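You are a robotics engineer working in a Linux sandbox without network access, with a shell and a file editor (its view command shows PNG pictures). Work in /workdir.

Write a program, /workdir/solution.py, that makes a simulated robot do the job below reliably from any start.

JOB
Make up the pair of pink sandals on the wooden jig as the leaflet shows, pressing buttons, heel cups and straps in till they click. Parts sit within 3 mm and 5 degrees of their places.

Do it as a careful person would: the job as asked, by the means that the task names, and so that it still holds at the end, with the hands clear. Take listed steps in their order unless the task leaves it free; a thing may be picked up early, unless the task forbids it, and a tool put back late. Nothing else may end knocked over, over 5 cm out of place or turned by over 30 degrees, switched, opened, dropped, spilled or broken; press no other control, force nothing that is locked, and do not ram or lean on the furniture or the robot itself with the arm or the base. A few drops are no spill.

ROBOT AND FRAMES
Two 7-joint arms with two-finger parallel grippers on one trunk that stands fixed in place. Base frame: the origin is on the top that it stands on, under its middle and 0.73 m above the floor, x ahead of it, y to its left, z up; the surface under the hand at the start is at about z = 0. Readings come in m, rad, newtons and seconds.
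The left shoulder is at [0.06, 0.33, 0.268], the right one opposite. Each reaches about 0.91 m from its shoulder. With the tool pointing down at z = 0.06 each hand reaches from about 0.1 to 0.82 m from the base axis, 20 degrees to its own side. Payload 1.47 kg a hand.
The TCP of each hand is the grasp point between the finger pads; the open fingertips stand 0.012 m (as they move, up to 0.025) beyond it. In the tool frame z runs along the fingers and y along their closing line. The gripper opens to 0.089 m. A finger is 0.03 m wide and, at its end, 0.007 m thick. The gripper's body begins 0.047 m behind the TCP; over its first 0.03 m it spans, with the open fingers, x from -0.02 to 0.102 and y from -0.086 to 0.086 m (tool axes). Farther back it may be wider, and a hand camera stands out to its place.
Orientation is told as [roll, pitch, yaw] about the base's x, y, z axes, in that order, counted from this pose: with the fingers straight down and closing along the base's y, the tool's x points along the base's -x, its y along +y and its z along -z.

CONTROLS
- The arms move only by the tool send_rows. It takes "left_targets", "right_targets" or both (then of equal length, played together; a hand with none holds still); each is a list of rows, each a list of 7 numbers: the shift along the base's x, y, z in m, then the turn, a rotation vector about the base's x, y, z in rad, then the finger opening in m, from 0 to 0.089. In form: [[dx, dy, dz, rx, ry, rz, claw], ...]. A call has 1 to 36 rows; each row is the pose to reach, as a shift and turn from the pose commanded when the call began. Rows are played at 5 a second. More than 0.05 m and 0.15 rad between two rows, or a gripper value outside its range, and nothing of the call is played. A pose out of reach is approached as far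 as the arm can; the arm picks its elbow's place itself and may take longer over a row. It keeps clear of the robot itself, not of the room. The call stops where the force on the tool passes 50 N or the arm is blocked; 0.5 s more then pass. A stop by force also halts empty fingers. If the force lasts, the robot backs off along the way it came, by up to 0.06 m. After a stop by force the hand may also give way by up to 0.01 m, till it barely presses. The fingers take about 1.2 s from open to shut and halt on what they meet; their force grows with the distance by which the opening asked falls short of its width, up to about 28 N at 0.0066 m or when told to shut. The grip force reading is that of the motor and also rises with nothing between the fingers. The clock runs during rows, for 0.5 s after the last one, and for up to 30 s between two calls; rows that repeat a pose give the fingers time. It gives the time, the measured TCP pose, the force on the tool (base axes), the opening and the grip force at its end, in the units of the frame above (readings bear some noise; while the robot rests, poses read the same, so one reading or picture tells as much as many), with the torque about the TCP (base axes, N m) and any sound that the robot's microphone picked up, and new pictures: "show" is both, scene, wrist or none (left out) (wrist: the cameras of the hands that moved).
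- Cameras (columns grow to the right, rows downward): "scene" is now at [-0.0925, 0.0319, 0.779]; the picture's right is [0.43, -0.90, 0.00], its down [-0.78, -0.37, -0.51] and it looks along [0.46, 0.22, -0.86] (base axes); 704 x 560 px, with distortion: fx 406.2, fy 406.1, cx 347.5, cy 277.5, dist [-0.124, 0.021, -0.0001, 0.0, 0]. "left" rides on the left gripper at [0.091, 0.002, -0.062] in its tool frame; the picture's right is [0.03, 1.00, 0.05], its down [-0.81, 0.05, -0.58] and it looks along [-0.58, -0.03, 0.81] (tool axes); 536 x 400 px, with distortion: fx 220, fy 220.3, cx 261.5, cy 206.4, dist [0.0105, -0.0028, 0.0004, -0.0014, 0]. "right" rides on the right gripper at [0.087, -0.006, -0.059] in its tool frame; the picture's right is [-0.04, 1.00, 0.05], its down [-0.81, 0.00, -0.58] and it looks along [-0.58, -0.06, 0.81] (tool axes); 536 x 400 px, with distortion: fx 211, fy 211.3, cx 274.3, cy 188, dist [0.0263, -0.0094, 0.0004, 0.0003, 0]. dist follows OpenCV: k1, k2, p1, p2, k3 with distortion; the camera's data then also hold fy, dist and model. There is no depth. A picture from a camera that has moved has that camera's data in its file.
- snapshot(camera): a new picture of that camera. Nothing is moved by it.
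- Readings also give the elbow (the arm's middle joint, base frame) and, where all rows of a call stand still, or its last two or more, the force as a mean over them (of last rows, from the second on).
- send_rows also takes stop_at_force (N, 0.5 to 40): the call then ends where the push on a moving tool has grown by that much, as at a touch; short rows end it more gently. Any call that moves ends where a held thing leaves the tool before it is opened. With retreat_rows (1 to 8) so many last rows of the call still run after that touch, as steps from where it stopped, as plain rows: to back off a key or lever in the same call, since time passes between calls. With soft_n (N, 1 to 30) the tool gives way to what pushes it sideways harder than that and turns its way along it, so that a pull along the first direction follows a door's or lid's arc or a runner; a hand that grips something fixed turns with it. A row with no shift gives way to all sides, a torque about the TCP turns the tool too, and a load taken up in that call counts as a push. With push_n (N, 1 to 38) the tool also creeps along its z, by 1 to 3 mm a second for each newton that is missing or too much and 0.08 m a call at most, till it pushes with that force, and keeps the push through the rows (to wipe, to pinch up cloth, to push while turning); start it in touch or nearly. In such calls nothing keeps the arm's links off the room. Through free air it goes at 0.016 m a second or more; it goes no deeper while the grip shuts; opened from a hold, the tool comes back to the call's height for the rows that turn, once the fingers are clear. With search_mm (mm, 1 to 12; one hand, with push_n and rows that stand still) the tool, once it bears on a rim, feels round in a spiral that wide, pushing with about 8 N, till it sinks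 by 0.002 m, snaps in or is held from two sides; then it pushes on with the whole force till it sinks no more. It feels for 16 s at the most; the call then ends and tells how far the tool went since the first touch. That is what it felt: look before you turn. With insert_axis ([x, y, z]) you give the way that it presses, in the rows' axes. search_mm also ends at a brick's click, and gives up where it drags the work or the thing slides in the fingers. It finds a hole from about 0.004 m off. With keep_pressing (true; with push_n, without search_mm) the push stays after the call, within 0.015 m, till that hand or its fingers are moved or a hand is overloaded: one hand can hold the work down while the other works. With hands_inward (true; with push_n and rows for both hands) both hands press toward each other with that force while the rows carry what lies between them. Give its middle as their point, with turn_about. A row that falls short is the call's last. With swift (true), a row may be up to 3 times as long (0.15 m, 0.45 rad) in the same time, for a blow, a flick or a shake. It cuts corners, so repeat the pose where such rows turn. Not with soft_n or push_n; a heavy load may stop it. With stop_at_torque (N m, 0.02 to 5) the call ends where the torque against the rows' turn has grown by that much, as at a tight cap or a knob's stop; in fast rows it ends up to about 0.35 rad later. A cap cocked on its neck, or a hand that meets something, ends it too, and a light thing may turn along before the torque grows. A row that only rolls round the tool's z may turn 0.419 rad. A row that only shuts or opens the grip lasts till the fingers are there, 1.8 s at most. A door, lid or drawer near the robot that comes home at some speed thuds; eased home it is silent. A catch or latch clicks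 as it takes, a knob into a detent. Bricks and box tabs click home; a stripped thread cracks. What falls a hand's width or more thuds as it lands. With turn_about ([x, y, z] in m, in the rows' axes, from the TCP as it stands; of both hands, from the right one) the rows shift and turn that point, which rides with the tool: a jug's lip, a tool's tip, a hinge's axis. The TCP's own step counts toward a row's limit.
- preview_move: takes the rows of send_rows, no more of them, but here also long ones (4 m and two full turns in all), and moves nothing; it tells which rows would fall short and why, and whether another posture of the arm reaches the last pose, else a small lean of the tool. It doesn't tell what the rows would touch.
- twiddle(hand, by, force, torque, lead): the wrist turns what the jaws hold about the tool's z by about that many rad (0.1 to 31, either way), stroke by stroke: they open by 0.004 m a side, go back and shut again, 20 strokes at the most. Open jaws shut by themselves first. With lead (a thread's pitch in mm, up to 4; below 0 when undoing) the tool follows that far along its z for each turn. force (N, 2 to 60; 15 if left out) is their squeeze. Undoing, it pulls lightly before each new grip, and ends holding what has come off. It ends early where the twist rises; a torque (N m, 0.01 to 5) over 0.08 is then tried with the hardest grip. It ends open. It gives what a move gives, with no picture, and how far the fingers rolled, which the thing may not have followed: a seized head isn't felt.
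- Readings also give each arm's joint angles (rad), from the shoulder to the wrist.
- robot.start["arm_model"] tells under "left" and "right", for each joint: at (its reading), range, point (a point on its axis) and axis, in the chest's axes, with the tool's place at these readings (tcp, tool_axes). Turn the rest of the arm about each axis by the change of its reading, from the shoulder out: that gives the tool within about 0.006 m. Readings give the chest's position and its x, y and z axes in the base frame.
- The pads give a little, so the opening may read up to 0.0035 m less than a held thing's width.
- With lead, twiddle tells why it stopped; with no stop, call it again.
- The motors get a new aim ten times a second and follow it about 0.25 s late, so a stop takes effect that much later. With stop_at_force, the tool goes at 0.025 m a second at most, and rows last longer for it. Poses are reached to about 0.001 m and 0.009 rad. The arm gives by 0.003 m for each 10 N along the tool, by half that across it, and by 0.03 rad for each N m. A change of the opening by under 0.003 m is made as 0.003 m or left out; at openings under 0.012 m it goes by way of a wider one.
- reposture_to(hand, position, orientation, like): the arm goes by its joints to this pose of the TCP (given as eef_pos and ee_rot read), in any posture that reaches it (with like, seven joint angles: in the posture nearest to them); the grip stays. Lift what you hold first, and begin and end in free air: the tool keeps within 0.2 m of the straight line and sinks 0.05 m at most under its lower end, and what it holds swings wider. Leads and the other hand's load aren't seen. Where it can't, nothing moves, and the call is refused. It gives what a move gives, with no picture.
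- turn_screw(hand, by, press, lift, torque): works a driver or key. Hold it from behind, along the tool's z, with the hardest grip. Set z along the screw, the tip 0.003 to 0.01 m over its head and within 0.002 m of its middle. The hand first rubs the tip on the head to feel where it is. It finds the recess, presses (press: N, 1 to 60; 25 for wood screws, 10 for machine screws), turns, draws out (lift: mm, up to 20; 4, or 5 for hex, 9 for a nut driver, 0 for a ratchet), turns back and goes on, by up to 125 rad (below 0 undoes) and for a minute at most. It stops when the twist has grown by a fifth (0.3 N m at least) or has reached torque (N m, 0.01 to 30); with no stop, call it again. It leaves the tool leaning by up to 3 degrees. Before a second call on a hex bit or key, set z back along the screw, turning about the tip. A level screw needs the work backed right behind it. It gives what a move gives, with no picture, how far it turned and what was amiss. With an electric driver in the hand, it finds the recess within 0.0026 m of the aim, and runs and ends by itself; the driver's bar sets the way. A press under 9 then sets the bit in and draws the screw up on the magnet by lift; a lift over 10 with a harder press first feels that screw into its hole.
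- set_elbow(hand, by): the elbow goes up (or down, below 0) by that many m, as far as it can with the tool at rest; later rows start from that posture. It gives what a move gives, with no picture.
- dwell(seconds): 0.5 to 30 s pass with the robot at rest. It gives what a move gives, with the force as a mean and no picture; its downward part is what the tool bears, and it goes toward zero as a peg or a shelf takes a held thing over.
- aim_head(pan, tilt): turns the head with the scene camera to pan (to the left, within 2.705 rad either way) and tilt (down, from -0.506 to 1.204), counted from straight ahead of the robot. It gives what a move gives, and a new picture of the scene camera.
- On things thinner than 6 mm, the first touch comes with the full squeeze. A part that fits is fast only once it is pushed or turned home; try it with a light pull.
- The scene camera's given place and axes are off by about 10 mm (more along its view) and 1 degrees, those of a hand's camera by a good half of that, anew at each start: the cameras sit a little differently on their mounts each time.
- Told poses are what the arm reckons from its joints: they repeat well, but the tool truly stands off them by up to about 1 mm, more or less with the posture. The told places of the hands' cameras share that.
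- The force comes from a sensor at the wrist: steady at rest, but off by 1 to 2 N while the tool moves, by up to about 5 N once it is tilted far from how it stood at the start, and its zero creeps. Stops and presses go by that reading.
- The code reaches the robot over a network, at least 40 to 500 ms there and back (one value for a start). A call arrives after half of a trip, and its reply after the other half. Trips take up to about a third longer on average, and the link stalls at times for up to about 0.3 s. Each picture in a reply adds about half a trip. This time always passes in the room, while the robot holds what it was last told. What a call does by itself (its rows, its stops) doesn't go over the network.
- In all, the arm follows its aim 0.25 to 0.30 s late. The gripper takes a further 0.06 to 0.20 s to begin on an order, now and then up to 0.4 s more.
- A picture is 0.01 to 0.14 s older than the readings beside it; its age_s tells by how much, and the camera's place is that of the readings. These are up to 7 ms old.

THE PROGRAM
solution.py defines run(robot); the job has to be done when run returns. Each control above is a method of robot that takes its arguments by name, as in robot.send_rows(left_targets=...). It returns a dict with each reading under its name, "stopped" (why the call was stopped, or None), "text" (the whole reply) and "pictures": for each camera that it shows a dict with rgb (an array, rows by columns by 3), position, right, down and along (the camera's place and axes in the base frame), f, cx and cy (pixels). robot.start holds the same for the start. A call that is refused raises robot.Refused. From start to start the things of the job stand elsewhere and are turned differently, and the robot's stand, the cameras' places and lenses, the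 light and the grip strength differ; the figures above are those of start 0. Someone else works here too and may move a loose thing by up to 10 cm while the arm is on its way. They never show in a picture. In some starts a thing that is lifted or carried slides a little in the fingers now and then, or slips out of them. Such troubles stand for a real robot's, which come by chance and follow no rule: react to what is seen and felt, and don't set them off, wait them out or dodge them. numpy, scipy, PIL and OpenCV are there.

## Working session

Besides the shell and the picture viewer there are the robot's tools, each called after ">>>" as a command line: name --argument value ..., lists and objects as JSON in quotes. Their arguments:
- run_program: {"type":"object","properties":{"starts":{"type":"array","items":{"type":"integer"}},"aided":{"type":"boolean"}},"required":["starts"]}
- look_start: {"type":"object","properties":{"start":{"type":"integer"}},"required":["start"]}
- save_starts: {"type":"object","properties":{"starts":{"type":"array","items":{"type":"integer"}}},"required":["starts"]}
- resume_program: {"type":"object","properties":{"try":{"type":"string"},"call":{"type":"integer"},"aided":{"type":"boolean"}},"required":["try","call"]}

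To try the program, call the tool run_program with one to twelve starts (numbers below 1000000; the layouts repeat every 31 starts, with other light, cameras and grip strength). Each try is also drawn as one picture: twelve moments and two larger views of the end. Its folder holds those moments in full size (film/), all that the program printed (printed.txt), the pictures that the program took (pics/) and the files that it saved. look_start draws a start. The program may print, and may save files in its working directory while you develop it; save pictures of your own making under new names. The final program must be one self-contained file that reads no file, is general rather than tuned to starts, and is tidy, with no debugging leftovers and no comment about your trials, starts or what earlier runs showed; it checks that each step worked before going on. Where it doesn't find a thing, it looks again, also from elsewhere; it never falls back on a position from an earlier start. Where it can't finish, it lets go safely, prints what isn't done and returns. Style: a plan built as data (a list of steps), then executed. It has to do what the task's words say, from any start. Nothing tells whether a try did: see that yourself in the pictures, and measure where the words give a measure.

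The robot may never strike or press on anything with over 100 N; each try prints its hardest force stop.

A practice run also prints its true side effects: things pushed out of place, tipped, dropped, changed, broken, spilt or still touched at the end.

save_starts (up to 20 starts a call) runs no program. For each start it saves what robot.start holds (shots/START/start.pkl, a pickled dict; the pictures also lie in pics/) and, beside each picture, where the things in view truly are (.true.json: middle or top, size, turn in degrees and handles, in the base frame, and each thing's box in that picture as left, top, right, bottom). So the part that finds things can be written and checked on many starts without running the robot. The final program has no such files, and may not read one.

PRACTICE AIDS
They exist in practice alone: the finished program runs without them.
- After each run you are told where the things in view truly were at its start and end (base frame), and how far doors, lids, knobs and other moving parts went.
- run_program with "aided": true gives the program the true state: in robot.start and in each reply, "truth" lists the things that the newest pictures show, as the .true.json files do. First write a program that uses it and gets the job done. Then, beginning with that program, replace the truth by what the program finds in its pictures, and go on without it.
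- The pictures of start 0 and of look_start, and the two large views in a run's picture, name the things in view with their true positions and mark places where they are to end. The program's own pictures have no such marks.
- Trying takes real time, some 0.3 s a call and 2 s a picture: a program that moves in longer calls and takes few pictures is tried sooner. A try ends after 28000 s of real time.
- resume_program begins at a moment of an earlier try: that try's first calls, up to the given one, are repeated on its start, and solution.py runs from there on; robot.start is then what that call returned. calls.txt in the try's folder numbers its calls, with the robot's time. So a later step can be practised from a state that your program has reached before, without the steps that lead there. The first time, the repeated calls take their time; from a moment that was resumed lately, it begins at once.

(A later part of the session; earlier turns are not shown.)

```bash
cd /workdir && cat src/00_head.py src/10_mesh.py src/11_shapes.py src/20_arm.py
```

```text
"""Makes up the pair of pink sandals on the wooden jig.

The hand cameras are calibrated from a survey of the bench. Every part is then found by fitting its
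shape to the pictures, measured again in the fingers, set on its seat, checked there and, if it
snaps, pressed till it clicks. A part that can't go straight to its seat, because it lies on its
side or beyond the reach of a hand, is first put down on a free spot and taken anew.
"""
import functools
import itertools
from collections import Counter, namedtuple

import cv2
import numpy as np
from scipy import fft, ndimage, sparse
from scipy.spatial import KDTree
from scipy.spatial.transform import Rotation

MM, DEG = 0.001, np.pi / 180
X, Y, Z = np.eye(3)
norm = np.linalg.norm


# ---------------------------------------------------------------- poses (4 x 4 matrices)

def rot(vector):
    return cv2.Rodrigues(np.array(vector, float))[0]


def rotvec(matrix):
    return Rotation.from_matrix(matrix[:3, :3]).as_rotvec()


def frame(place=(0, 0, 0), axes=np.eye(3)):
    pose = np.eye(4)
    pose[:3, :3], pose[:3, 3] = axes, place
    return pose


def inv(pose):
    return frame(-pose[:3, :3].T @ pose[:3, 3], pose[:3, :3].T)


def apply(pose, points):
    return np.asarray(points) @ pose[:3, :3].T + pose[:3, 3]


def nudged(pose, step):
    """The pose shifted by step[:3] and turned about its origin by step[3:], in base axes."""
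    return frame(pose[:3, 3] + step[:3], rot(step[3:6]) @ pose[:3, :3])


def gap(goal, pose):
    """The step that nudges pose into goal."""
    return np.r_[goal[:3, 3] - pose[:3, 3], rotvec(goal[:3, :3] @ pose[:3, :3].T)]


def raised(pose, height):
    return frame(pose[:3, 3] + Z * height, pose[:3, :3])


def at_height(pose, height):
    return raised(pose, height - pose[2, 3])


def unit(vectors):
    return vectors / np.maximum(norm(vectors, axis=-1, keepdims=True), 1e-12)


def levelling(up):
    """The shortest turn that makes this direction vertical."""
    axis = np.cross(up, Z)
    return rot((unit(axis) if norm(axis) > 1e-6 else Y) * np.arctan2(norm(axis), up[2]))


def bearing(vector):
    return np.arctan2(vector[1], vector[0])


def wrapped(angle):
    return (angle + np.pi) % (2 * np.pi) - np.pi


# ---------------------------------------------------------------- shapes

# For each material, the mix of red, green and blue in which it stands out from what lies around it.
CHANNELS = {"pink": (.6, -1, .4), "teal": (-.8, .6, .2), "cork": (.8, 0, -.8), "cream": (.5, .3, -.3),
            "black": (-.7, -.7, -.6), "white": (0, .4, .3), "gold": (.3, .4, -.7), "hole": (-.3, -.3, 0),
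            "dowel": (-.3, 0, 1), "wood": (.8, 0, -.8), "line": (-.6, -.6, 0), "unseen": (0, 0, 0)}
MATERIALS = list(CHANNELS)
MIXES = np.array(list(CHANNELS.values()), np.float32)


class Shape:
    """A rigid thing, given in mm: lofts through convex sections, and level marks.

    A loft is of one material, or has one for each side of its sections. A mark runs anticlockwise,
    seen from the side that it faces.
    """

    def __init__(self, lofts, marks=()):
        points, faces, stuff = [], [], []
        for material, sections in lofts:
            sections = np.array(sections, float)
            count, corners = sections.shape[:2]
            index = np.arange(count * corners).reshape(count, corners)
            beside = np.roll(index, -1, 1)
            loft = [np.stack([index[:-1], beside[:-1], beside[1:]], -1).reshape(-1, 3),
                    np.stack([index[:-1], beside[1:], index[1:]], -1).reshape(-1, 3),
                    [index[0, [0, k + 1, k]] for k in range(1, corners - 1)],
                    [index[-1, [0, k, k + 1]] for k in range(1, corners - 1)]]
            loft, flat = np.vstack(loft), sections.reshape(-1, 3)
            if np.linalg.det(flat[loft]).sum() < 0:
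                loft = loft[:, ::-1]
            faces += list(loft + len(points))
            coat = np.resize([MATERIALS.index(name) for name in material.split()], corners)
            stuff += list(coat) * (2 * count - 2) + [coat[0]] * (2 * corners - 4)
            points += list(flat)
        self.solid = np.array(points) * MM
        sides = {}
        for number, face in enumerate(faces):
            for k in range(3):
                sides[face[k - 1], face[k]] = number
        edges = [(a, b, face, sides[b, a], stuff[face]) for (a, b), face in sides.items() if a < b]
        for material, loop in marks:
            index = len(points) + np.arange(len(loop))
            upward = int(np.cross(loop, np.roll(loop, -1, 0))[:, 2].sum() > 0)
            edges += [(a, b, -1, upward, MATERIALS.index(material)) for a, b in zip(index, np.roll(index, -1))]
            points += list(loop)
        self.points, self.faces, self.stuff = np.array(points) * MM, np.array(faces), np.array(stuff)
        self.edges = np.array(edges)
        a, b, c = self.points[self.faces].transpose(1, 0, 2)
        normals = unit(np.cross(b - a, c - a))
        self.creases = (normals[self.edges[:, 2]] * normals[self.edges[:, 3]]).sum(1) < 0.4
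        self.middle = (self.solid.min(0) + self.solid.max(0)) / 2
        self.radius = norm(self.solid - self.middle, axis=1).max()
        areas = np.cumsum(norm(np.cross(b - a, c - a), axis=1))
        drawn = np.searchsorted(areas, np.linspace(0, areas[-1], 1000)[1:-1])
        shares = np.random.default_rng(0).dirichlet((1, 1, 1), len(drawn))
        self.skin = np.einsum("nk,nkj->nj", shares, self.points[self.faces[drawn]])
        self.skin_stuff, self.skin_normals = self.stuff[drawn], normals[drawn]


def oblong(x, y, z, length, width):
    return [(x + i * length / 2, y + j * width / 2, z) for i, j in ((1, 1), (-1, 1), (-1, -1), (1, -1))]


def circle(x, y, z, radius, corners=16):
    return [(x + radius * np.cos(a), y + radius * np.sin(a), z)
            for a in np.arange(corners) * 2 * np.pi / corners + np.pi / 2]


# The kit at scale 1, in mm, for the left sandal: x runs from the heel to the toe, y to the outer side.
OUTLINE = np.array([
    (-87.3, 1.0), (-85.2, 11.5), (-79.4, 20.4), (-70.5, 26.4), (-60, 27.9), (-45, 28.4), (-30, 29.3),
    (-15, 29.8), (-2, 31.1), (12, 33.5), (28, 35.2), (43, 34.8), (57.1, 30.8), (70.3, 23.2), (80.4, 13.6),
    (85.8, 4.6), (87.7, -4), (85.7, -12.9), (79.3, -21.4), (68.2, -29), (55.1, -33.6), (41, -35.3),
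    (27, -33.9), (12, -30.1), (0.1, -26), (-9, -23.5), (-17, -23), (-30, -24.3), (-45, -25.8), (-60, -26.3),
    (-70.6, -25.1), (-79.7, -18.8), (-85.3, -9.7)])
THICKNESS = {"jig": 14.0, "outsole": 8.3, "midsole": 12.8, "footbed": 8.8}
DOWELS, DOWEL_TOP = [(-58.1, 0.7), (18.3, 0.7)], 36.4
JIG_SIZE, SANDAL_OFFSET = (210.3, 236.2), 59.95
PINS, PIN_HEIGHT = [(-91.5, 1), (-61.7, 32), (-61.7, -30.5), (36.5, 39.3), (36.5, -39.3), (92, -4)], 11
TAB_DEPTH, CUP_RADIUS, CUP_TAB = 7.6, 20.85, 17.85
STRAPS = {"buckle strap": dict(at=(-6.8, 3.25), span=20.87, rise=35.9, top=44.5),
          "flower strap": dict(at=(42.15, -0.2), span=28.68, rise=23.6, top=33.6)}
SOLES = ("outsole", "midsole", "footbed")
UPPERS = ("heel cup", "buckle strap", "flower strap")
LEFT, RIGHT = SIDES = 1, -1


def outline(side):
    """The sole's rim as a smooth loop that begins and ends at the heel."""
    ahead = np.roll(OUTLINE, -1, 0)
    halfway = (9 * (OUTLINE + ahead) - np.roll(OUTLINE, 1, 0) - np.roll(ahead, -1, 0)) / 16
    return np.stack([halfway, ahead], 1).reshape(-1, 2) * (1, side)


def sole_shape(kind, side):
    rim, top = outline(side), THICKNESS[kind]
    body = [[(*a, 0), (*a, top), (*b, top), (*b, 0)] for a, b in zip(rim[:len(OUTLINE)], rim[::-1])]
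    if kind == "outsole":
        profile = (top, 3.05), (DOWEL_TOP - 2.5, 3.05), (DOWEL_TOP, 2)
        dowels = [("dowel", [circle(x, y * side, z, radius, 10) for z, radius in profile]) for x, y in DOWELS]
        return Shape([("black", body)] + dowels)
    holes = [circle(x, y * side, top, 3.35) for x, y in DOWELS]
    if kind == "footbed":
        x, y = DOWELS[0]
        holes.append(oblong(x - CUP_RADIUS, y * side, top, 3.8, 10.8))
        for sign in (1, -1):
            holes.append(oblong(x + CUP_TAB, y * side + sign * CUP_RADIUS, top, 10.8, 3.8))
            holes += [oblong(strap["at"][0], strap["at"][1] * side + sign * strap["span"], top, 14.8, 3.8)
                      for strap in STRAPS.values()]
    return Shape([("cork" if kind == "midsole" else "cream", body)], [("hole", hole) for hole in holes])


def jig_shape():
    top = THICKNESS["jig"]
    lines = [("line", [(x, y + side * SANDAL_OFFSET, top) for x, y in outline(side)[::-side]]) for side in SIDES]
    pins = [("unseen", [circle(x, (y + SANDAL_OFFSET) * side, z, 3, 6) for z in (top, top + PIN_HEIGHT)])
            for x, y in PINS for side in SIDES]
    return Shape([("wood", [oblong(-0.3, 0, z, *JIG_SIZE) for z in (0, top)])] + pins, lines)


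def tab(x, y, length, width):
    taper = (2.6, 2) if length > width else (2, 2.6)
    return "pink", [oblong(x, y, 0, length, width), oblong(x, y, -4.6, length, width),
                    oblong(x, y, -TAB_DEPTH, length - taper[0], width - taper[1])]


def strap_shape(kind):
    span, rise, top = (STRAPS[kind][key] for key in ("span", "rise", "top"))
    angles = np.linspace(0, np.pi, 23)
    arch = np.c_[np.cos(angles), np.sin(angles)]
    arch /= (abs(arch) ** 2.5).sum(1, keepdims=True) ** 0.4
    normals = unit(np.sign(arch) * abs(arch) ** 1.5 / (span, rise))
    band = [[(x, *(point + normal * out)) for x, out, _ in oblong(0, 0, 0, 19, 4.2)]
            for point, normal in zip(arch * (span, rise), normals)]
    if kind == "buckle strap":
        ornament = "gold", [oblong(0, 0, z, 17.9, 19.3) for z in (37, top)]
    else:
        ornament = "white", [circle(0, 0, z, radius, 12) for z, radius in ((25.9, 10.6), (32.2, 10.6), (top, 8.2))]
    return Shape([("pink", band), ornament, tab(0, span, 13.9, 3.3), tab(0, -span, 13.9, 3.3)])


def cup_shape():
    angles = np.r_[0, 0, np.linspace(0, np.pi, 15), np.pi, np.pi] + np.pi / 2
    normals = np.c_[np.cos(angles), np.sin(angles)]
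    path = normals * CUP_RADIUS + np.outer(np.r_[24, 12, np.zeros(15), 12, 24], (1, 0))
    heights = np.interp(path[:, 0], (-CUP_RADIUS, 0, 24), (34.2, 30.4, 18.6))
    wall = [[(*(point + normal * out), z)
             for z, out in ((0, -2), (0, 2), (top, 1.8), (top + 1, 1.2), (top + 1, -1.2), (top, -1.8))]
            for point, normal, top in zip(path, normals, heights)]
    return Shape([("pink pink white white white pink", wall), tab(-CUP_RADIUS, 0, 3.2, 10),
                  tab(CUP_TAB, CUP_RADIUS, 10, 3.2), tab(CUP_TAB, -CUP_RADIUS, 10, 3.2)])


def button_shape():
    profile = (0, 11.6), (7, 11.6), (9, 8), (9.7, 3)
    return Shape([("teal", [circle(0, 0, z, radius, 20) for z, radius in profile])],
                 [("hole", circle(0, 0, 0, 3.35)[::-1])])


# Shapes by kind and side; the side is 0 for parts that fit either sandal.
SHAPES = {(kind, side): sole_shape(kind, side) for kind in SOLES for side in SIDES}
SHAPES.update({(kind, 0): strap_shape(kind) for kind in STRAPS})
SHAPES.update({("heel cup", 0): cup_shape(), ("button", 0): button_shape(), ("jig", 0): jig_shape()})

WIDE_OPEN = 0.089
PLAY = 5 * MM  # between a part and each finger that is about to close on it


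def fingertip(opening):
    """How far beyond the TCP the fingers end: they swing forward on their links as they close."""
    return np.sqrt(0.055 ** 2 - (opening / 2 - 0.009) ** 2) - 0.030


def hand_shape(opening):
    """What the gripper hides from its own camera, in the tool's frame."""
    tip, inner = fingertip(opening) / MM, opening / MM / 2
    lofts = [("unseen", [oblong(0, 0, -44, 44, 70), oblong(0, 0, -70, 70, 100), oblong(0, 0, -130, 80, 110)])]
    for sign in (1, -1):
        profile = (tip + 1.5, 0, 8), (tip - 18, 0, 10), (tip - 30, 0, 17), (tip - 52, 0, 35), (tip - 68, -20, 35)
        finger = [oblong(0, sign * (inner + (a + b) / 2), z, 33, b - a + 1) for z, a, b in profile]
        lofts.append(("unseen", finger + [oblong(0, sign * 35, -95, 33, 60)]))
    return Shape(lofts)


def hand_points(width):
    """Points on the fingers, as they close on this width, and on the rest of the hand, in the tool's frame."""
    tip, inner, play = fingertip(width) / MM, width / MM / 2, PLAY / MM

    def section(back, thickness, across, along):
        return [(x, sign * (inner + y), tip - back) for sign in (1, -1)
                for y in np.linspace(play + thickness, 1, across) for x in np.linspace(-15, 15, along)]

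    fingers = section(0, 7.5, 4, 9) + section(8, 8.5, 3, 3) + section(18, 10, 3, 3) + section(30, 17, 3, 3)
    body = section(41, 28, 2, 3) + section(52, 41, 3, 3) + section(68, 41, 1, 3)
    body += oblong(0, 0, -47, 40, 60) + oblong(0, 0, -72, 60, 100) + oblong(0, 0, -100, 40, 130)
    body += [point for z in (-95, -130, -170, -210, -250, -295) for point in circle(0, 0, z, 42, 8)]
    body += oblong(93, 0, -48, 26, 32) + oblong(103, 0, -72, 36, 32) + [(93, 0, -45), (70, 0, -75)]
    return np.array(fingers) * MM, np.array(body) * MM


# ---------------------------------------------------------------- arms

DOWN = np.diag([-1.0, 1.0, -1.0])
GIVE = 0.4 * MM  # how far the tool yields to each newton


class Setback(Exception):
    """An action did not go as it should; the step is begun again from a fresh look."""


class Arm:
    """One arm with its camera. Poses are true ones: the readings, corrected by the calibration."""

    def __init__(self, robot, name):
        self.robot, self.name = robot, name
        start = robot.start
        chest = frame(start["chest position"], np.array(start["chest axes"]).T)
        model = start["arm_model"][name]
        self.zero, self.limits = np.array(model["at"]), np.array(model["range"]).T + [[0.07], [-0.07]]
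        self.pivots, self.axes = apply(chest, model["point"]), unit(model["axis"] @ chest[:3, :3].T)
        self.home = chest @ frame(model["tcp"], rot(rotvec(np.array(model["tool_axes"]).T)))
        self.shoulder = self.pivots[0]
        self.joint_errors, self.gains = np.zeros(7), np.ones(3, np.float32)
        self.clicks = self.losses = self.free_readings = 0
        self.read(start)
        self.aim, self.claw = self.told, min(self.opening, WIDE_OPEN)
        self.mount = self.told_mount = inv(self.told) @ told_camera(start["pictures"][name])

    def read(self, reply):
        self.joints = np.array(reply[self.name + "_joint angles"])
        turn = Rotation.from_euler("xyz", reply[self.name + "_ee_rot"]).as_matrix()
        self.told = frame(reply[self.name + "_eef_pos"], turn @ DOWN)
        self.opening, self.squeeze = reply[self.name + "_width"], reply[self.name + "_gripper_force"]
        self.force, self.stopped = np.array(reply[self.name + "_ft_force"]), reply["stopped"]
        self.clicks += any(sound in str(reply.get("heard")) for sound in ("snap", "click"))
        self.losses += "left the tool" in str(self.stopped)

    @property
    def pose(self):
        return nudged(self.told, self.chain(self.joints)[2] @ self.joint_errors)

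    def chain(self, joints):
        """The tool's pose, the joints' places and the Jacobian at these joint angles."""
        turn, shift, pivots, axes = np.eye(3), np.zeros(3), np.zeros((7, 3)), np.zeros((7, 3))
        for k in range(7):
            pivots[k], axes[k] = turn @ self.pivots[k] + shift, turn @ self.axes[k]
            turn = turn @ rot(self.axes[k] * (joints[k] - self.zero[k]))
            shift = pivots[k] - turn @ self.pivots[k]
        tool = frame(shift, turn) @ self.home
        return tool, pivots, np.r_[np.cross(axes, tool[:3, 3] - pivots).T, axes.T]

    def solve(self, goal, joints):
        """Joint angles for the goal, found from the given ones with the elbow kept up; or None."""
        low, high = self.limits
        joints = np.clip(joints, low, high)
        for count in range(40):
            tool, _, jacobian = self.chain(joints)
            weights = np.array([1, 1, 1, .2, .2, .2])
            error, jacobian = gap(goal, tool) * weights, jacobian * weights[:, None]
            wish = -0.5 * joints[2] * np.eye(7)[2] * (count < 20)
            for _ in range(2):
                step = wish + jacobian.T @ np.linalg.solve(jacobian @ jacobian.T + 1e-4 * np.eye(6),
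                                                           error - jacobian @ wish)
                held = ((joints <= low) & (step < 0)) | ((joints >= high) & (step > 0))
                jacobian[:, held] = 0
            if abs(step).max() < 0.002:
                break
            joints = np.clip(joints + step * min(1, 0.5 / abs(step).max()), low, high)
        return joints if norm(error) < 0.001 and joints[3] > 0.62 and abs(joints[4]) < 2.2 else None

    def strain(self, tools):
        """A rough cost of each tool pose: the arm stretched or folded, or the wrist near the end of its roll."""
        axis = tools[..., :3, 2]
        knuckle = tools[..., :3, 3] - 0.247 * axis - self.shoulder
        outward = unit(knuckle * (1, 1, 0))
        outward = unit(outward - axis * (outward * axis).sum(-1, keepdims=True))
        stretch, roll = norm(knuckle - 0.076 * outward, axis=-1), (tools[..., :3, 0] * outward).sum(-1)
        return (np.interp(stretch, (0.12, 0.24, 0.56, 0.655), (0.6, 0, 0, 0.6), np.inf, np.inf)
                + np.interp(roll, (-0.98, -0.85), (0.6, 0)))

    def intrusion(self, points):
        """For each set of points on this hand, how deep the deepest lies in the head's post or an arm's stand."""
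        other_arm = self.shoulder[:2] * (1, -1), np.interp(points[..., 2], (0.1, 0.18), (0.065, 0.125))
        posts = (self.shoulder[:2], 0.065), ((0, 0), 0.06), other_arm
        return np.max([(radius - norm(points[..., :2] - place, axis=-1)).max(-1) for place, radius in posts], 0)

    def posture(self, goal):
        """Comfortable joint angles for the goal, or None."""
        if np.isinf(self.strain(goal)):
            return None
        heading = bearing(apply(goal, (0, 0, -0.247)) - self.shoulder)
        seed = np.array([heading * self.axes[0, 2], 0.2, 0, 2, 0, 1.2, 0])
        roll = wrapped(bearing(goal[:3, 0]) - bearing(self.chain(seed)[0][:3, 0]))
        roll *= np.sign(self.chain(seed)[2][5, 6])
        rolls = [roll] if abs(roll) < 2.2 else [roll, roll - np.sign(roll) * 2 * np.pi]
        found = [self.solve(goal, np.r_[seed[:6], roll]) for roll in rolls]
        found = [joints for joints in found if joints is not None]
        return min(found, key=lambda q: abs(q[2]) + 0.06 * abs(q[6] - self.joints[6]), default=None)

    def aims(self, legs, pace):
        """Aims at even steps along each leg, which is a pose to go straight to or a curve of poses."""
        error = self.chain(self.joints)[2] @ self.joint_errors
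        aims = [self.aim]
        for leg in legs:
            knots = [aims[-1]] + [nudged(pose, -error) for pose in np.reshape(leg, (-1, 4, 4))]
            steps = np.array([gap(b, a) for a, b in itertools.pairwise(knots)])
            lengths = np.maximum(norm(steps[:, :3], axis=1) / pace, norm(steps[:, 3:], axis=1) / 0.145) + 1e-6
            ends = np.r_[0, np.cumsum(lengths)]
            for station in np.linspace(0, ends[-1], int(ends[-1]) + 2)[1:]:
                k = np.searchsorted(ends, station) - 1
                aims.append(nudged(knots[k], steps[k] * (station - ends[k]) / lengths[k]))
        return aims[1:] or aims

    def rows(self, aims):
        """The aims as the robot takes them; turns count on beyond a half turn."""
        rows, last = [], np.zeros(3)
        for aim in aims:
            shift, turn = np.split(gap(aim, self.aim), 2)
            last = turn - 2 * np.pi * unit(turn) * (norm(turn - last) > np.pi)
            rows.append([*shift.tolist(), *last.tolist(), self.claw])
        return {self.name + "_targets": rows}

    def move(self, *legs, claw=None, pace=0.048, rest=0, **options):
        """Moves along the legs, then stands for rest rows; tells whether it got through without a stop."""
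        if claw is not None:
            self.claw = float(np.clip(claw, 0, WIDE_OPEN))
        aims = self.aims(legs, pace)
        aims += aims[-1:] * rest
        for first in range(0, len(aims), 36):
            batch = aims[first:first + 36]
            self.read(self.robot.send_rows(**self.rows(batch), **options))
            self.track(batch[-1])
            if self.stopped:
                return False
        return True

    def track(self, aim):
        """Keeps up with the commanded pose, which the robot doesn't tell: a mean of where the free tool stands."""
        lag = gap(self.told, aim)
        if self.stopped or norm(lag[:3]) > 0.03:
            self.aim, self.free_readings = nudged(self.told, np.r_[-GIVE * self.force, 0, 0, 0]), 0
        elif norm(self.force) < 3:
            self.free_readings += 1
            self.aim = nudged(aim, lag / min(self.free_readings, 5))
        else:
            self.aim = aim

    def shift(self, by, **options):
        """Moves the commanded pose by a vector, wherever the tool stands."""
        return self.move(nudged(self.aim, gap(self.pose, self.told) + np.r_[by, 0, 0, 0]), **options)

    def settle(self, goal):
        """Goes to a goal close by, and makes up for what the joints fall short of it sideways."""
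        through = self.move(goal, pace=0.01)
        for _ in range(3):
            miss = gap(goal, self.pose)[:3] * (1, 1, 0)
            through = through and (norm(miss) < 0.4 * MM or self.shift(0.8 * miss))
        if not through:
            raise Setback(self.stopped)

    def can_follow(self, *legs):
        aims = self.aims(legs, 0.048)
        return "fall short" not in self.robot.preview_move(**self.rows(aims[::-(len(aims) // 36 + 1)][::-1]))["text"]

    def swing(self, goal, joints):
        """Goes to the goal by the joints, into the posture nearest to the given one."""
        angles = Rotation.from_matrix(goal[:3, :3] @ DOWN).as_euler("xyz")
        self.read(self.robot.reposture_to(hand=self.name, position=goal[:3, 3].tolist(),
                                          orientation=angles.tolist(), like=joints.tolist()))
        self.aim, self.free_readings = goal, 2

    def lookout(self, heading, distance, turn, lean, height):
        """A tool pose by its place about the arm's stand; angles are in degrees."""
        place = self.shoulder * (1, 1, 0) + rot(Z * heading * DEG) @ (distance, 0, height)
        return frame(place, rot(Z * (heading + turn) * DEG) @ rot(Y * lean * DEG) @ DOWN)

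    def aloft(self, pose, height):
        """The pose lifted to a height, upright, and at an easy distance from the arm's stand."""
        place = self.shoulder + 0.36 * unit((apply(pose, -0.2 * Z) - self.shoulder) * (1, 1, 0))
        return at_height(frame(place, levelling(-pose[:3, 2]) @ pose[:3, :3]), height)

    def facing(self, target, distance, yaw, lean):
        """The tool pose in which the camera looks at the target, leaning from straight down toward yaw."""
        axis = self.mount[:3, 2]
        turn = rot(Z * yaw) @ rot(Y * (np.arctan2(-axis[0], axis[2]) - lean)) @ DOWN
        return frame(target - turn @ apply(self.mount, Z * distance), turn)

    def look(self):
        return View(self, self.robot.snapshot(camera=self.name)["pictures"][self.name])
```

```bash
cd /workdir && cat src/50_bench.py src/60_plan.py
```

```text
# ---------------------------------------------------------------- the bench

KIT = Counter({("button", 0): 4, **{(kind, 0): 2 for kind in UPPERS},
               **{key: 1 for key in itertools.product(SOLES, SIDES)}})
WORK_AREA = (-0.1, -0.65), (0.98, 1.078)
LEAFLET_LEAN, LEAFLET_SIZE = np.tan(30 * DEG), (0.19, 0.42, 0.265)
RACK_HEIGHT, CLUTTER_HEIGHT = 0.0125, 0.06
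MARGINS = SNUG, NEAR, WIDE = 0, 0.0075, 0.02


class Bench:
    """The jig, the parts that have been found, and a chart of how high everything else stands."""

    def __init__(self, jig, parts):
        self.jig, self.parts = jig, parts
        self.scale, self.table = jig.scale, jig.pose[2, 3]
        self.grid = Grid((-0.7, -1.1), (0.5, 1.1), 0.0025, self.jig.pose)
        self.places = self.grid.places(np.stack(np.indices(self.grid.size), -1))
        self.heights = np.zeros(self.grid.size, np.float32)
        self.doubts = self.usable = self.heights

    @property
    def missing(self):
        return KIT - Counter((part.kind, part.side) for part in self.parts)

    def lacks(self, kinds):
        return any(kind in kinds for kind, _ in self.missing)

    def admit(self, found, least):
        """Adds those of the found parts that are missing, the surest first."""
        for part in sorted(found, key=lambda part: -part.score):
            twice = any(other.kind == part.kind and norm(other.middle - part.middle) < 0.012 for other in self.parts)
            if part.score > least and (part.kind, part.side) in self.missing and not twice:
                self.parts.append(part)

    def take_stock(self, views, low, high):
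        """Adds those missing parts that the views show between two corners."""
        found = []
        for level in LEVELS:
            if self.lacks(SOLES):
                found += find_soles(views, low, high, self.jig, self.parts, *level)
                self.admit(found, SURE)
        for material in COLOURED:
            if self.lacks(COLOURED[material]):
                found += find_small_parts(views, material, low, high, self.jig, self.parts)
        self.admit(found, LIKELY)

    def surfaces(self, views):
        """The cells that look like wood, and those that look neither like it nor like the bare top."""
        votes, weights = 0, 1e-6
        for view in views:
            colours, weight = view.flatten(np.dstack([view.rgb, cover(view, self.parts)]), self.grid, 0.006)
            red, green, blue = np.log(colours[..., :3] + 10).transpose(2, 0, 1)
            red, blue, weight = red - green, blue - green, cv2.erode(weight ** 3 * (colours[..., 3] == 0), None)
            smooth = cv2.morphologyEx(green, cv2.MORPH_GRADIENT, np.ones((3, 3))) < 0.15
            looks = smooth & (np.hypot(red, blue) < 0.22), (red > 0.05) & (red - blue > 0.3) & (red + blue < 0.25)
            votes, weights = votes + weight * np.array(looks), weights + weight
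        bare, wood = votes / weights
        other = ndimage.binary_closing((bare + wood < 0.3) & (weights > 0.01), iterations=2)
        nearest = ndimage.distance_transform_edt(weights < 0.01, return_distances=False, return_indices=True)
        return ndimage.binary_opening(wood[*nearest] > 0.5, iterations=4), ndimage.binary_opening(other, iterations=4)

    def chart(self, views, spots, arms):
        """Charts the racks, other loose things, and the leaflets that lean in a row against the wall."""
        wood, other = self.surfaces(views)
        x, y, _ = apply(inv(self.jig.pose), self.places).transpose(2, 0, 1)
        for part in self.parts:
            if part.kind in SOLES or part.skin[:, 2].min() < self.table + 0.002:
                taken = self.grid.hull(part.skin)
                wood, other = wood & ~taken, other & ~taken
        spots = apply(inv(self.jig.pose), spots)
        edge, (depth, width, top) = JIG_SIZE[0] * MM * self.scale / 2, LEAFLET_SIZE
        printed = spots[(spots[:, 0] > edge) & (abs(spots[:, 1]) < width / 2) & (spots[:, 2] > 0.025)]
        foot = np.median(printed @ (1, 0, -LEAFLET_LEAN)) if len(printed) > 8 else edge + 0.02
        middles = np.array([part.middle for part in self.parts + [self.jig]])
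        spread = abs(apply(inv(self.jig.pose), middles)[:, 1]).max() + 0.1
        leaflets = ((x - foot) / LEAFLET_LEAN).clip(0, top) * ((abs(y) < width / 2) | (abs(y) > spread))
        walls = (x > foot + depth) | (abs(y) > abs(y).max() - 0.01)
        self.heights = np.maximum.reduce([leaflets, walls, RACK_HEIGHT * ndimage.binary_erosion(wood)])
        self.doubts = CLUTTER_HEIGHT * other
        self.usable = self.grid.hull(np.vstack([middles] + [arm.shoulder for arm in arms])) & (abs(y) < spread - 0.1)

    def on(self, seat):
        return next((part for part in self.parts if part.seat == seat), None)

    def on_jig(self, part):
        return (abs(apply(inv(self.jig.pose), part.middle)[:2]) < np.multiply(JIG_SIZE, MM * self.scale / 2)).all()

    def confirm(self, views, part, least, slack=1):
        """Whether the views show the part about where it is thought to be; if so, its pose is put right."""
        screens = [other.triangles for other in self.parts if other is not part
                   and norm(other.middle - part.middle) < other.shape.radius + part.shape.radius + 0.05]
        lean = 0.001 if part.kind in (*SOLES, "jig") else 0.01
        slack = (.003, .003, .0004 * slack, lean * slack, lean * slack, .04 * (part.kind != "button"), 0)
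        fit = Fit(views, part.shape, part.pose, part.scale, slack, screens=screens)
        note("confirm", part.kind, fit.score, fit.count, gap(fit.pose, part.pose) * 1000, part=part, pose=fit.pose)
        if fit.score < least or fit.count < 20:
            return False
        if part.kind == "button":
            seen = Part(part.kind, 0, fit)
            if button_by_hole(views, seen, screens) is not seen:
                return False
        part.pose = fit.pose
        return True


class Relief:
    """How high the bench is everywhere, with all parts on it but one, and that grown by some margins."""

    def __init__(self, bench, without=None):
        self.bench, heights = bench, np.zeros(bench.grid.size, np.float32)
        triangles = np.vstack([part.triangles for part in bench.parts + [bench.jig] if part is not without])
        triangles = triangles[np.argsort(triangles[..., 2].max(1))]
        for corners, top in zip(bench.grid.cells(triangles)[..., ::-1].copy(), triangles[..., 2].max(1)):
            cv2.fillConvexPoly(heights, corners, top - bench.table)
        heights = np.maximum(heights, bench.heights).astype(np.float32)
        self.levels = {}
        for margin, doubt in zip(MARGINS, (0, 0.4, 1)):
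            disc = cv2.getStructuringElement(cv2.MORPH_ELLIPSE, (2 * round(margin / bench.grid.step) + 1,) * 2)
            self.levels[margin] = cv2.dilate(np.maximum(heights, doubt * bench.doubts, dtype=np.float32), disc)

    def sunk(self, points, margin):
        """For each set of points, how deep the deepest lies in the relief."""
        cells = self.bench.grid.cells(points)
        return (self.levels[margin][cells[..., 0], cells[..., 1]] - points[..., 2]).max(-1) + self.bench.table

    def free_spots(self, radius, arms, count):
        """Places spread over the bare top, each with at least this much room around it."""
        taken = (self.levels[NEAR] > MM) | (arms[0].intrusion(self.bench.places[:, :, None]) > -0.04)
        room = ndimage.distance_transform_edt(~taken) * self.bench.grid.step * self.bench.usable
        merit = np.where(room > radius, room.clip(0, radius + 0.04), -np.inf)
        merit -= 0.1 * norm(self.bench.places - self.bench.jig.middle, axis=2)
        spots = []
        while len(spots) < count and np.isfinite(merit.max()):
            spots.append(self.bench.places.reshape(-1, 3)[merit.argmax()])
            merit[norm(self.bench.places - spots[-1], axis=2) < 0.08] = -np.inf
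        return spots


# ---------------------------------------------------------------- choosing grips

# Where a part can be pinched, in mm: the middle between the fingers, their closing line, the width between
# them, the half length and height of the patch that they bear on, and how far aside of it they may be set.
# Only the first pinch of a kind holds it well enough to fit it; the others serve to move or turn it.
Pinch = namedtuple("Pinch", "middle closing width patch asides", defaults=[(0,)])
PINCHES = {(kind, side): [Pinch((x, y * side, THICKNESS[kind] / 2), rot(Z * side * yaw * DEG) @ Y, width,
                                (14, THICKNESS[kind] / 2))
                          for x, y, yaw, width in ((-23, 2.6, 2.7, 54.8), (36, 0, 0, 70.4), (-45, 1.5, 3, 54.3))]
           for kind in SOLES for side in SIDES}
PINCHES.update({("outsole", side): PINCHES["outsole", side] + [
    Pinch((DOWELS[1][0], DOWELS[1][1] * side, 23), closing, 6.1, (4, 11)) for closing in (X, Y)] for side in SIDES})
ASIDES = 0, -6, 6, -12, 12
PINCHES["button", 0] = [Pinch((0, 0, 4), Y, 23, (4, 4), ASIDES)]
PINCHES["heel cup", 0] = [
    Pinch((10, 0, 11), Y, 45.2, (12, 10), ASIDES),
    *(Pinch((13, CUP_RADIUS * side, 12), Y, 4, (11, 10)) for side in SIDES),
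    *(Pinch((3.7, 3.5 * side, 10), rot(Z * side * 43.6 * DEG) @ X, 56, (5, 9)) for side in SIDES)]
PINCHES["buckle strap", 0] = [
    Pinch((0, 0, 6), Y, 45.5, (9.5, 5.5), ASIDES),
    *(Pinch((0, 17 * side, 20), X, 19, (4, 12)) for side in SIDES),
    *(Pinch((0, 20.7 * side, 3), Y, 4.4, (9.5, 7), (-6, 6)) for side in SIDES),
    *(Pinch((0, -6 * side, 18.5), rot(X * side * -31 * DEG) @ Z, 60.7, (5, 6)) for side in SIDES)]
PINCHES["flower strap", 0] = [
    Pinch((0, 0, 5), Y, 61.2, (9.5, 4.5), ASIDES),
    *(Pinch((0, 26 * side, 12), X, 19, (4, 8)) for side in SIDES),
    *(Pinch((0, 28.5 * side, 1), Y, 4.4, (9.5, 5), (-9, 9)) for side in SIDES),
    Pinch((0, 0, 26.4), Z, 14.3, (15, 9.5))]
CLEARANCE, HOVER = 1.4 * MM, 0.06

Transfer = namedtuple("Transfer", "arm pose grip width target final cost")


def twins(part, pose, fineness=1):
    """The poses in which a part looks as it does in this one."""
    count = {"button": 24 * fineness, **dict.fromkeys(STRAPS, 2)}.get(part.kind, 1)
    first = bearing(pose[2]) if part.kind == "button" else 0
    return [pose @ frame(axes=rot(Z * (first + k * 2 * np.pi / count))) for k in range(count)]


@functools.cache
class Grips:
    """Every way to hold a kind of part: the tool's pose in the part's frame, and what speaks against it."""

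    def __init__(self, kind, side, scale):
        rows = [(*row, number == 0) for number, pinch in enumerate(PINCHES[kind, side])
                for row in self.variants(SHAPES[kind, side], scale, pinch, 3.5 if number == 0 else 2)]
        self.poses, self.widths, self.costs, self.firm = map(np.array, zip(*rows))
        self.costs += (0.5 + 0.7 * (kind not in SOLES)) * ~self.firm + 0.4 * (self.widths < 0.01) * (kind in SOLES)
        hands = {width: hand_points(width) for width in set(self.widths)}
        self.fingers, self.bodies = (np.array([apply(pose, hands[width][k]) for pose, width, *_ in rows])
                                     for k in (0, 1))

    @staticmethod
    def variants(shape, scale, pinch, fineness):
        """The pose, width and cost of the pinch at each angle and depth at which the fingers miss the rest."""
        width, middle = pinch.width * scale, np.array(pinch.middle) * scale
        patch = np.array([(x * pinch.patch[0], 0, z * pinch.patch[1])
                          for x in np.linspace(-1, 1, 9) for z in np.linspace(-1, 1, 9)]) * scale
        coming = X if pinch.closing[2] > 0.5 else Z
        for angle, flip in itertools.product(np.arange(-180, 180, 15) * DEG, (0, np.pi)):
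            turn = rot(Y * angle) @ rot(Z * flip)
            axes = np.c_[np.cross(coming, pinch.closing), pinch.closing, -coming] @ turn
            x, _, z = (patch @ turn).T
            rest = (shape.skin / MM * scale - middle) @ axes
            across, out, along = rest[abs(rest[:, 1]) > width / 2 + 1.2].T
            depths = np.arange(z.max() - 2, z.min() + 2, -max(1.2, z.max() / fineness))
            for depth, aside in itertools.product(depths, pinch.asides):
                share = np.mean(((15.5 - abs(x - aside)).clip(0, 1)) * (depth + 0.5 - z).clip(0, 1))
                sweep = width / 2 + PLAY / MM + np.interp(depth - along, (0, 18, 30, 41), (9, 11, 18, 29))
                if share > 0.2 and not ((abs(across - aside) < 16.5) & (along < depth + 1) & (abs(out) < sweep)).any():
                    pose = frame((middle + axes @ (aside, 0, depth)) * MM, axes) @ frame(-Z * fingertip(width * MM))
                    yield pose, width * MM, 1 + 1.5 * (1 - share) ** 2 + 0.01 * abs(aside)


class Planner:
    """Finds the safest chain of transfers that brings a part from where it lies to its seat."""

    def __init__(self, bench, arms, part, mishaps):
        self.bench, self.arms, self.part, self.mishaps = bench, arms, part, mishaps
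        self.relief, self.grips = Relief(bench, part), Grips(part.kind, part.side, part.scale)

    def costs(self, pose, bare=False):
        """The cost of each arm and grip with the part at this pose, and how much too low the fingers would be."""
        tools = pose @ self.grips.poses
        lean = np.arccos(-tools[:, 2, 2].clip(-1, 1))
        costs, low = np.full((len(self.arms), len(tools)), np.inf, np.float32), np.zeros(len(tools), np.float32)
        chosen = np.flatnonzero(lean < 68 * DEG)
        if bare:
            deep = self.bench.table - pose[2, 3] - (self.grips.fingers[chosen] @ pose[2, :3]).min(1)
            close = deep
        else:
            fingers = apply(pose, self.grips.fingers[chosen])
            deep, close = self.relief.sunk(fingers, SNUG), self.relief.sunk(fingers, NEAR)
        low[chosen] = (deep + CLEARANCE).clip(0)
        bodies = apply(pose, self.grips.bodies[chosen]) + Z * low[chosen, None, None]
        cost = 0.4 * lean[chosen] ** 2 + np.interp(close - low[chosen], (-CLEARANCE, 0.005), (0, 0.4))
        cost += np.interp(self.relief.sunk(bodies, NEAR), (-0.02, -0.006), (0, 0.3), right=np.inf)
        cost += np.interp(self.relief.sunk(bodies, WIDE), (-0.01, 0.02), (0, 0.5))
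        for number, arm in enumerate(self.arms):
            cramp = np.interp(arm.intrusion(bodies), (-0.07, -0.008), (0, 0.8), right=np.inf)
            costs[number, chosen] = cost + cramp + arm.strain(tools[chosen])
        for arm, tool in self.mishaps:
            near, alike = norm((tools - tool)[:, :3, 3], axis=1) < 0.04, (tools * tool)[:, :3, :3].sum((1, 2)) > 2.85
            costs[self.arms.index(arm)] += near * (0.25 + 0.6 * alike)
        return costs, low

    def taking(self, pose):
        costs, low = self.costs(pose)
        return costs + np.interp(low, (0, 0.1 * MM, 2 * MM), (0, 0.5, 3), right=np.inf)

    def fitting(self, pose):
        lean = np.arccos(-self.grips.poses[:, 2, 2].clip(-1, 1))
        return self.taking(pose) + np.where(self.grips.firm & (lean < 20 * DEG), 5 * lean, np.inf)

    def stages(self):
        """Poses in which the part could rest on the bare top."""
        poses, shape = [], self.part.shape
        spots = self.relief.free_spots(shape.radius * (0.85 if self.part.kind in SOLES else 1) + 0.005, self.arms, 9)
        for spot, up, yaw in itertools.product(spots, RESTS[self.part.kind], np.arange(0, 360, 30) * DEG):
            turn = rot(Z * yaw) @ levelling(up)
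            foot = np.r_[turn[:2] @ shape.middle, (shape.solid @ turn[2]).min()] * self.part.scale
            poses.append(frame(spot - foot, turn))
        return poses

    def awkwardness(self, arm, tool):
        """What the arm's real posture adds to the cost of a tool pose."""
        joints = arm.posture(tool)
        if joints is None or arm.solve(raised(tool, HOVER), joints) is None:
            return np.inf
        pivots = arm.chain(joints)[1]
        forearm = np.vstack(np.linspace(pivots[5], pivots[3], 7)[:, None] + 0.05 * np.array([X, Y, Z, -X, -Y, -Z]))
        return (np.interp(self.relief.sunk(forearm, WIDE), (-0.06, -0.015), (0, 0.6), right=np.inf)
                + np.interp(norm(forearm[:, :2], axis=1).min(), (0.04, 0.08), (0.6, 0), np.inf)
                + abs(joints[2]) + 0.1 * abs(joints[4]))

    def cheapest(self, poses, taking, putting, starts, seats):
        """The first transfer of the cheapest chain from one of the first poses to one of the last; or None."""
        weighed = np.zeros(taking.shape, bool)
        for _ in range(150):
            values = np.r_[np.full(len(poses) - seats, np.inf), np.zeros(seats)].astype(np.float32)
            for _ in range(4):
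                onward = putting + values[:, None, None]
                totals = taking + (onward.min(0) + self.grips.costs).astype(np.float32)
                values[starts:-seats] = totals[starts:-seats].min((1, 2), initial=np.inf)
            state = totals[:starts].min((1, 2)).argmin()
            cost, ends = totals[state].min(), []
            if np.isinf(cost):
                break
            while state < len(poses) - seats and len(ends) < 8:
                arm, grip = np.unravel_index(totals[state].argmin(), totals.shape[1:])
                ends += [(state, arm, grip), (onward[:, arm, grip].argmin(), arm, grip)]
                state = ends[-1][0]
            added = 0
            for state, arm, grip in [end for end in ends if not weighed[end]]:
                extra = self.awkwardness(self.arms[arm], poses[state] @ self.grips.poses[grip])
                alike = state, arm, (self.grips.poses * self.grips.poses[grip])[:, :3, :3].sum((1, 2)) > 2.99
                taking[alike], putting[alike], weighed[alike] = taking[alike] + extra, putting[alike] + extra, True
                added += extra
            if added < 0.25:
                (state, arm, grip), (target, *_) = ends[:2]
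                return Transfer(self.arms[arm], poses[state], self.grips.poses[grip], self.grips.widths[grip],
                                poses[target], len(ends) == 2, cost + added)
        return None

    def transfer(self, seat):
        """The next transfer on the way to the seat's pose; or None."""
        starts, seats = twins(self.part, self.part.pose), twins(self.part, seat)
        first, last = [self.taking(pose) for pose in starts], [self.fitting(pose) for pose in seats]
        costs = np.array(first + last, np.float32)
        direct = self.cheapest(starts + seats, costs, costs.copy(), len(starts), len(seats))
        if direct and direct.cost < 2.6:
            return direct
        stages = self.stages()
        staged = [self.costs(pose, bare=True) for pose in stages]
        first, last = list(costs[:len(starts)]), list(costs[len(starts):])
        taking = first + [cost + np.where(low > 0, np.inf, 0) for cost, low in staged] + last
        putting = first + [cost + np.interp(low, (0, 0.014), (0, 3), right=np.inf) for cost, low in staged] + last
        return self.cheapest(starts + stages + seats, np.array(taking, np.float32), np.array(putting, np.float32),
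                             len(starts), len(seats)) or direct
```

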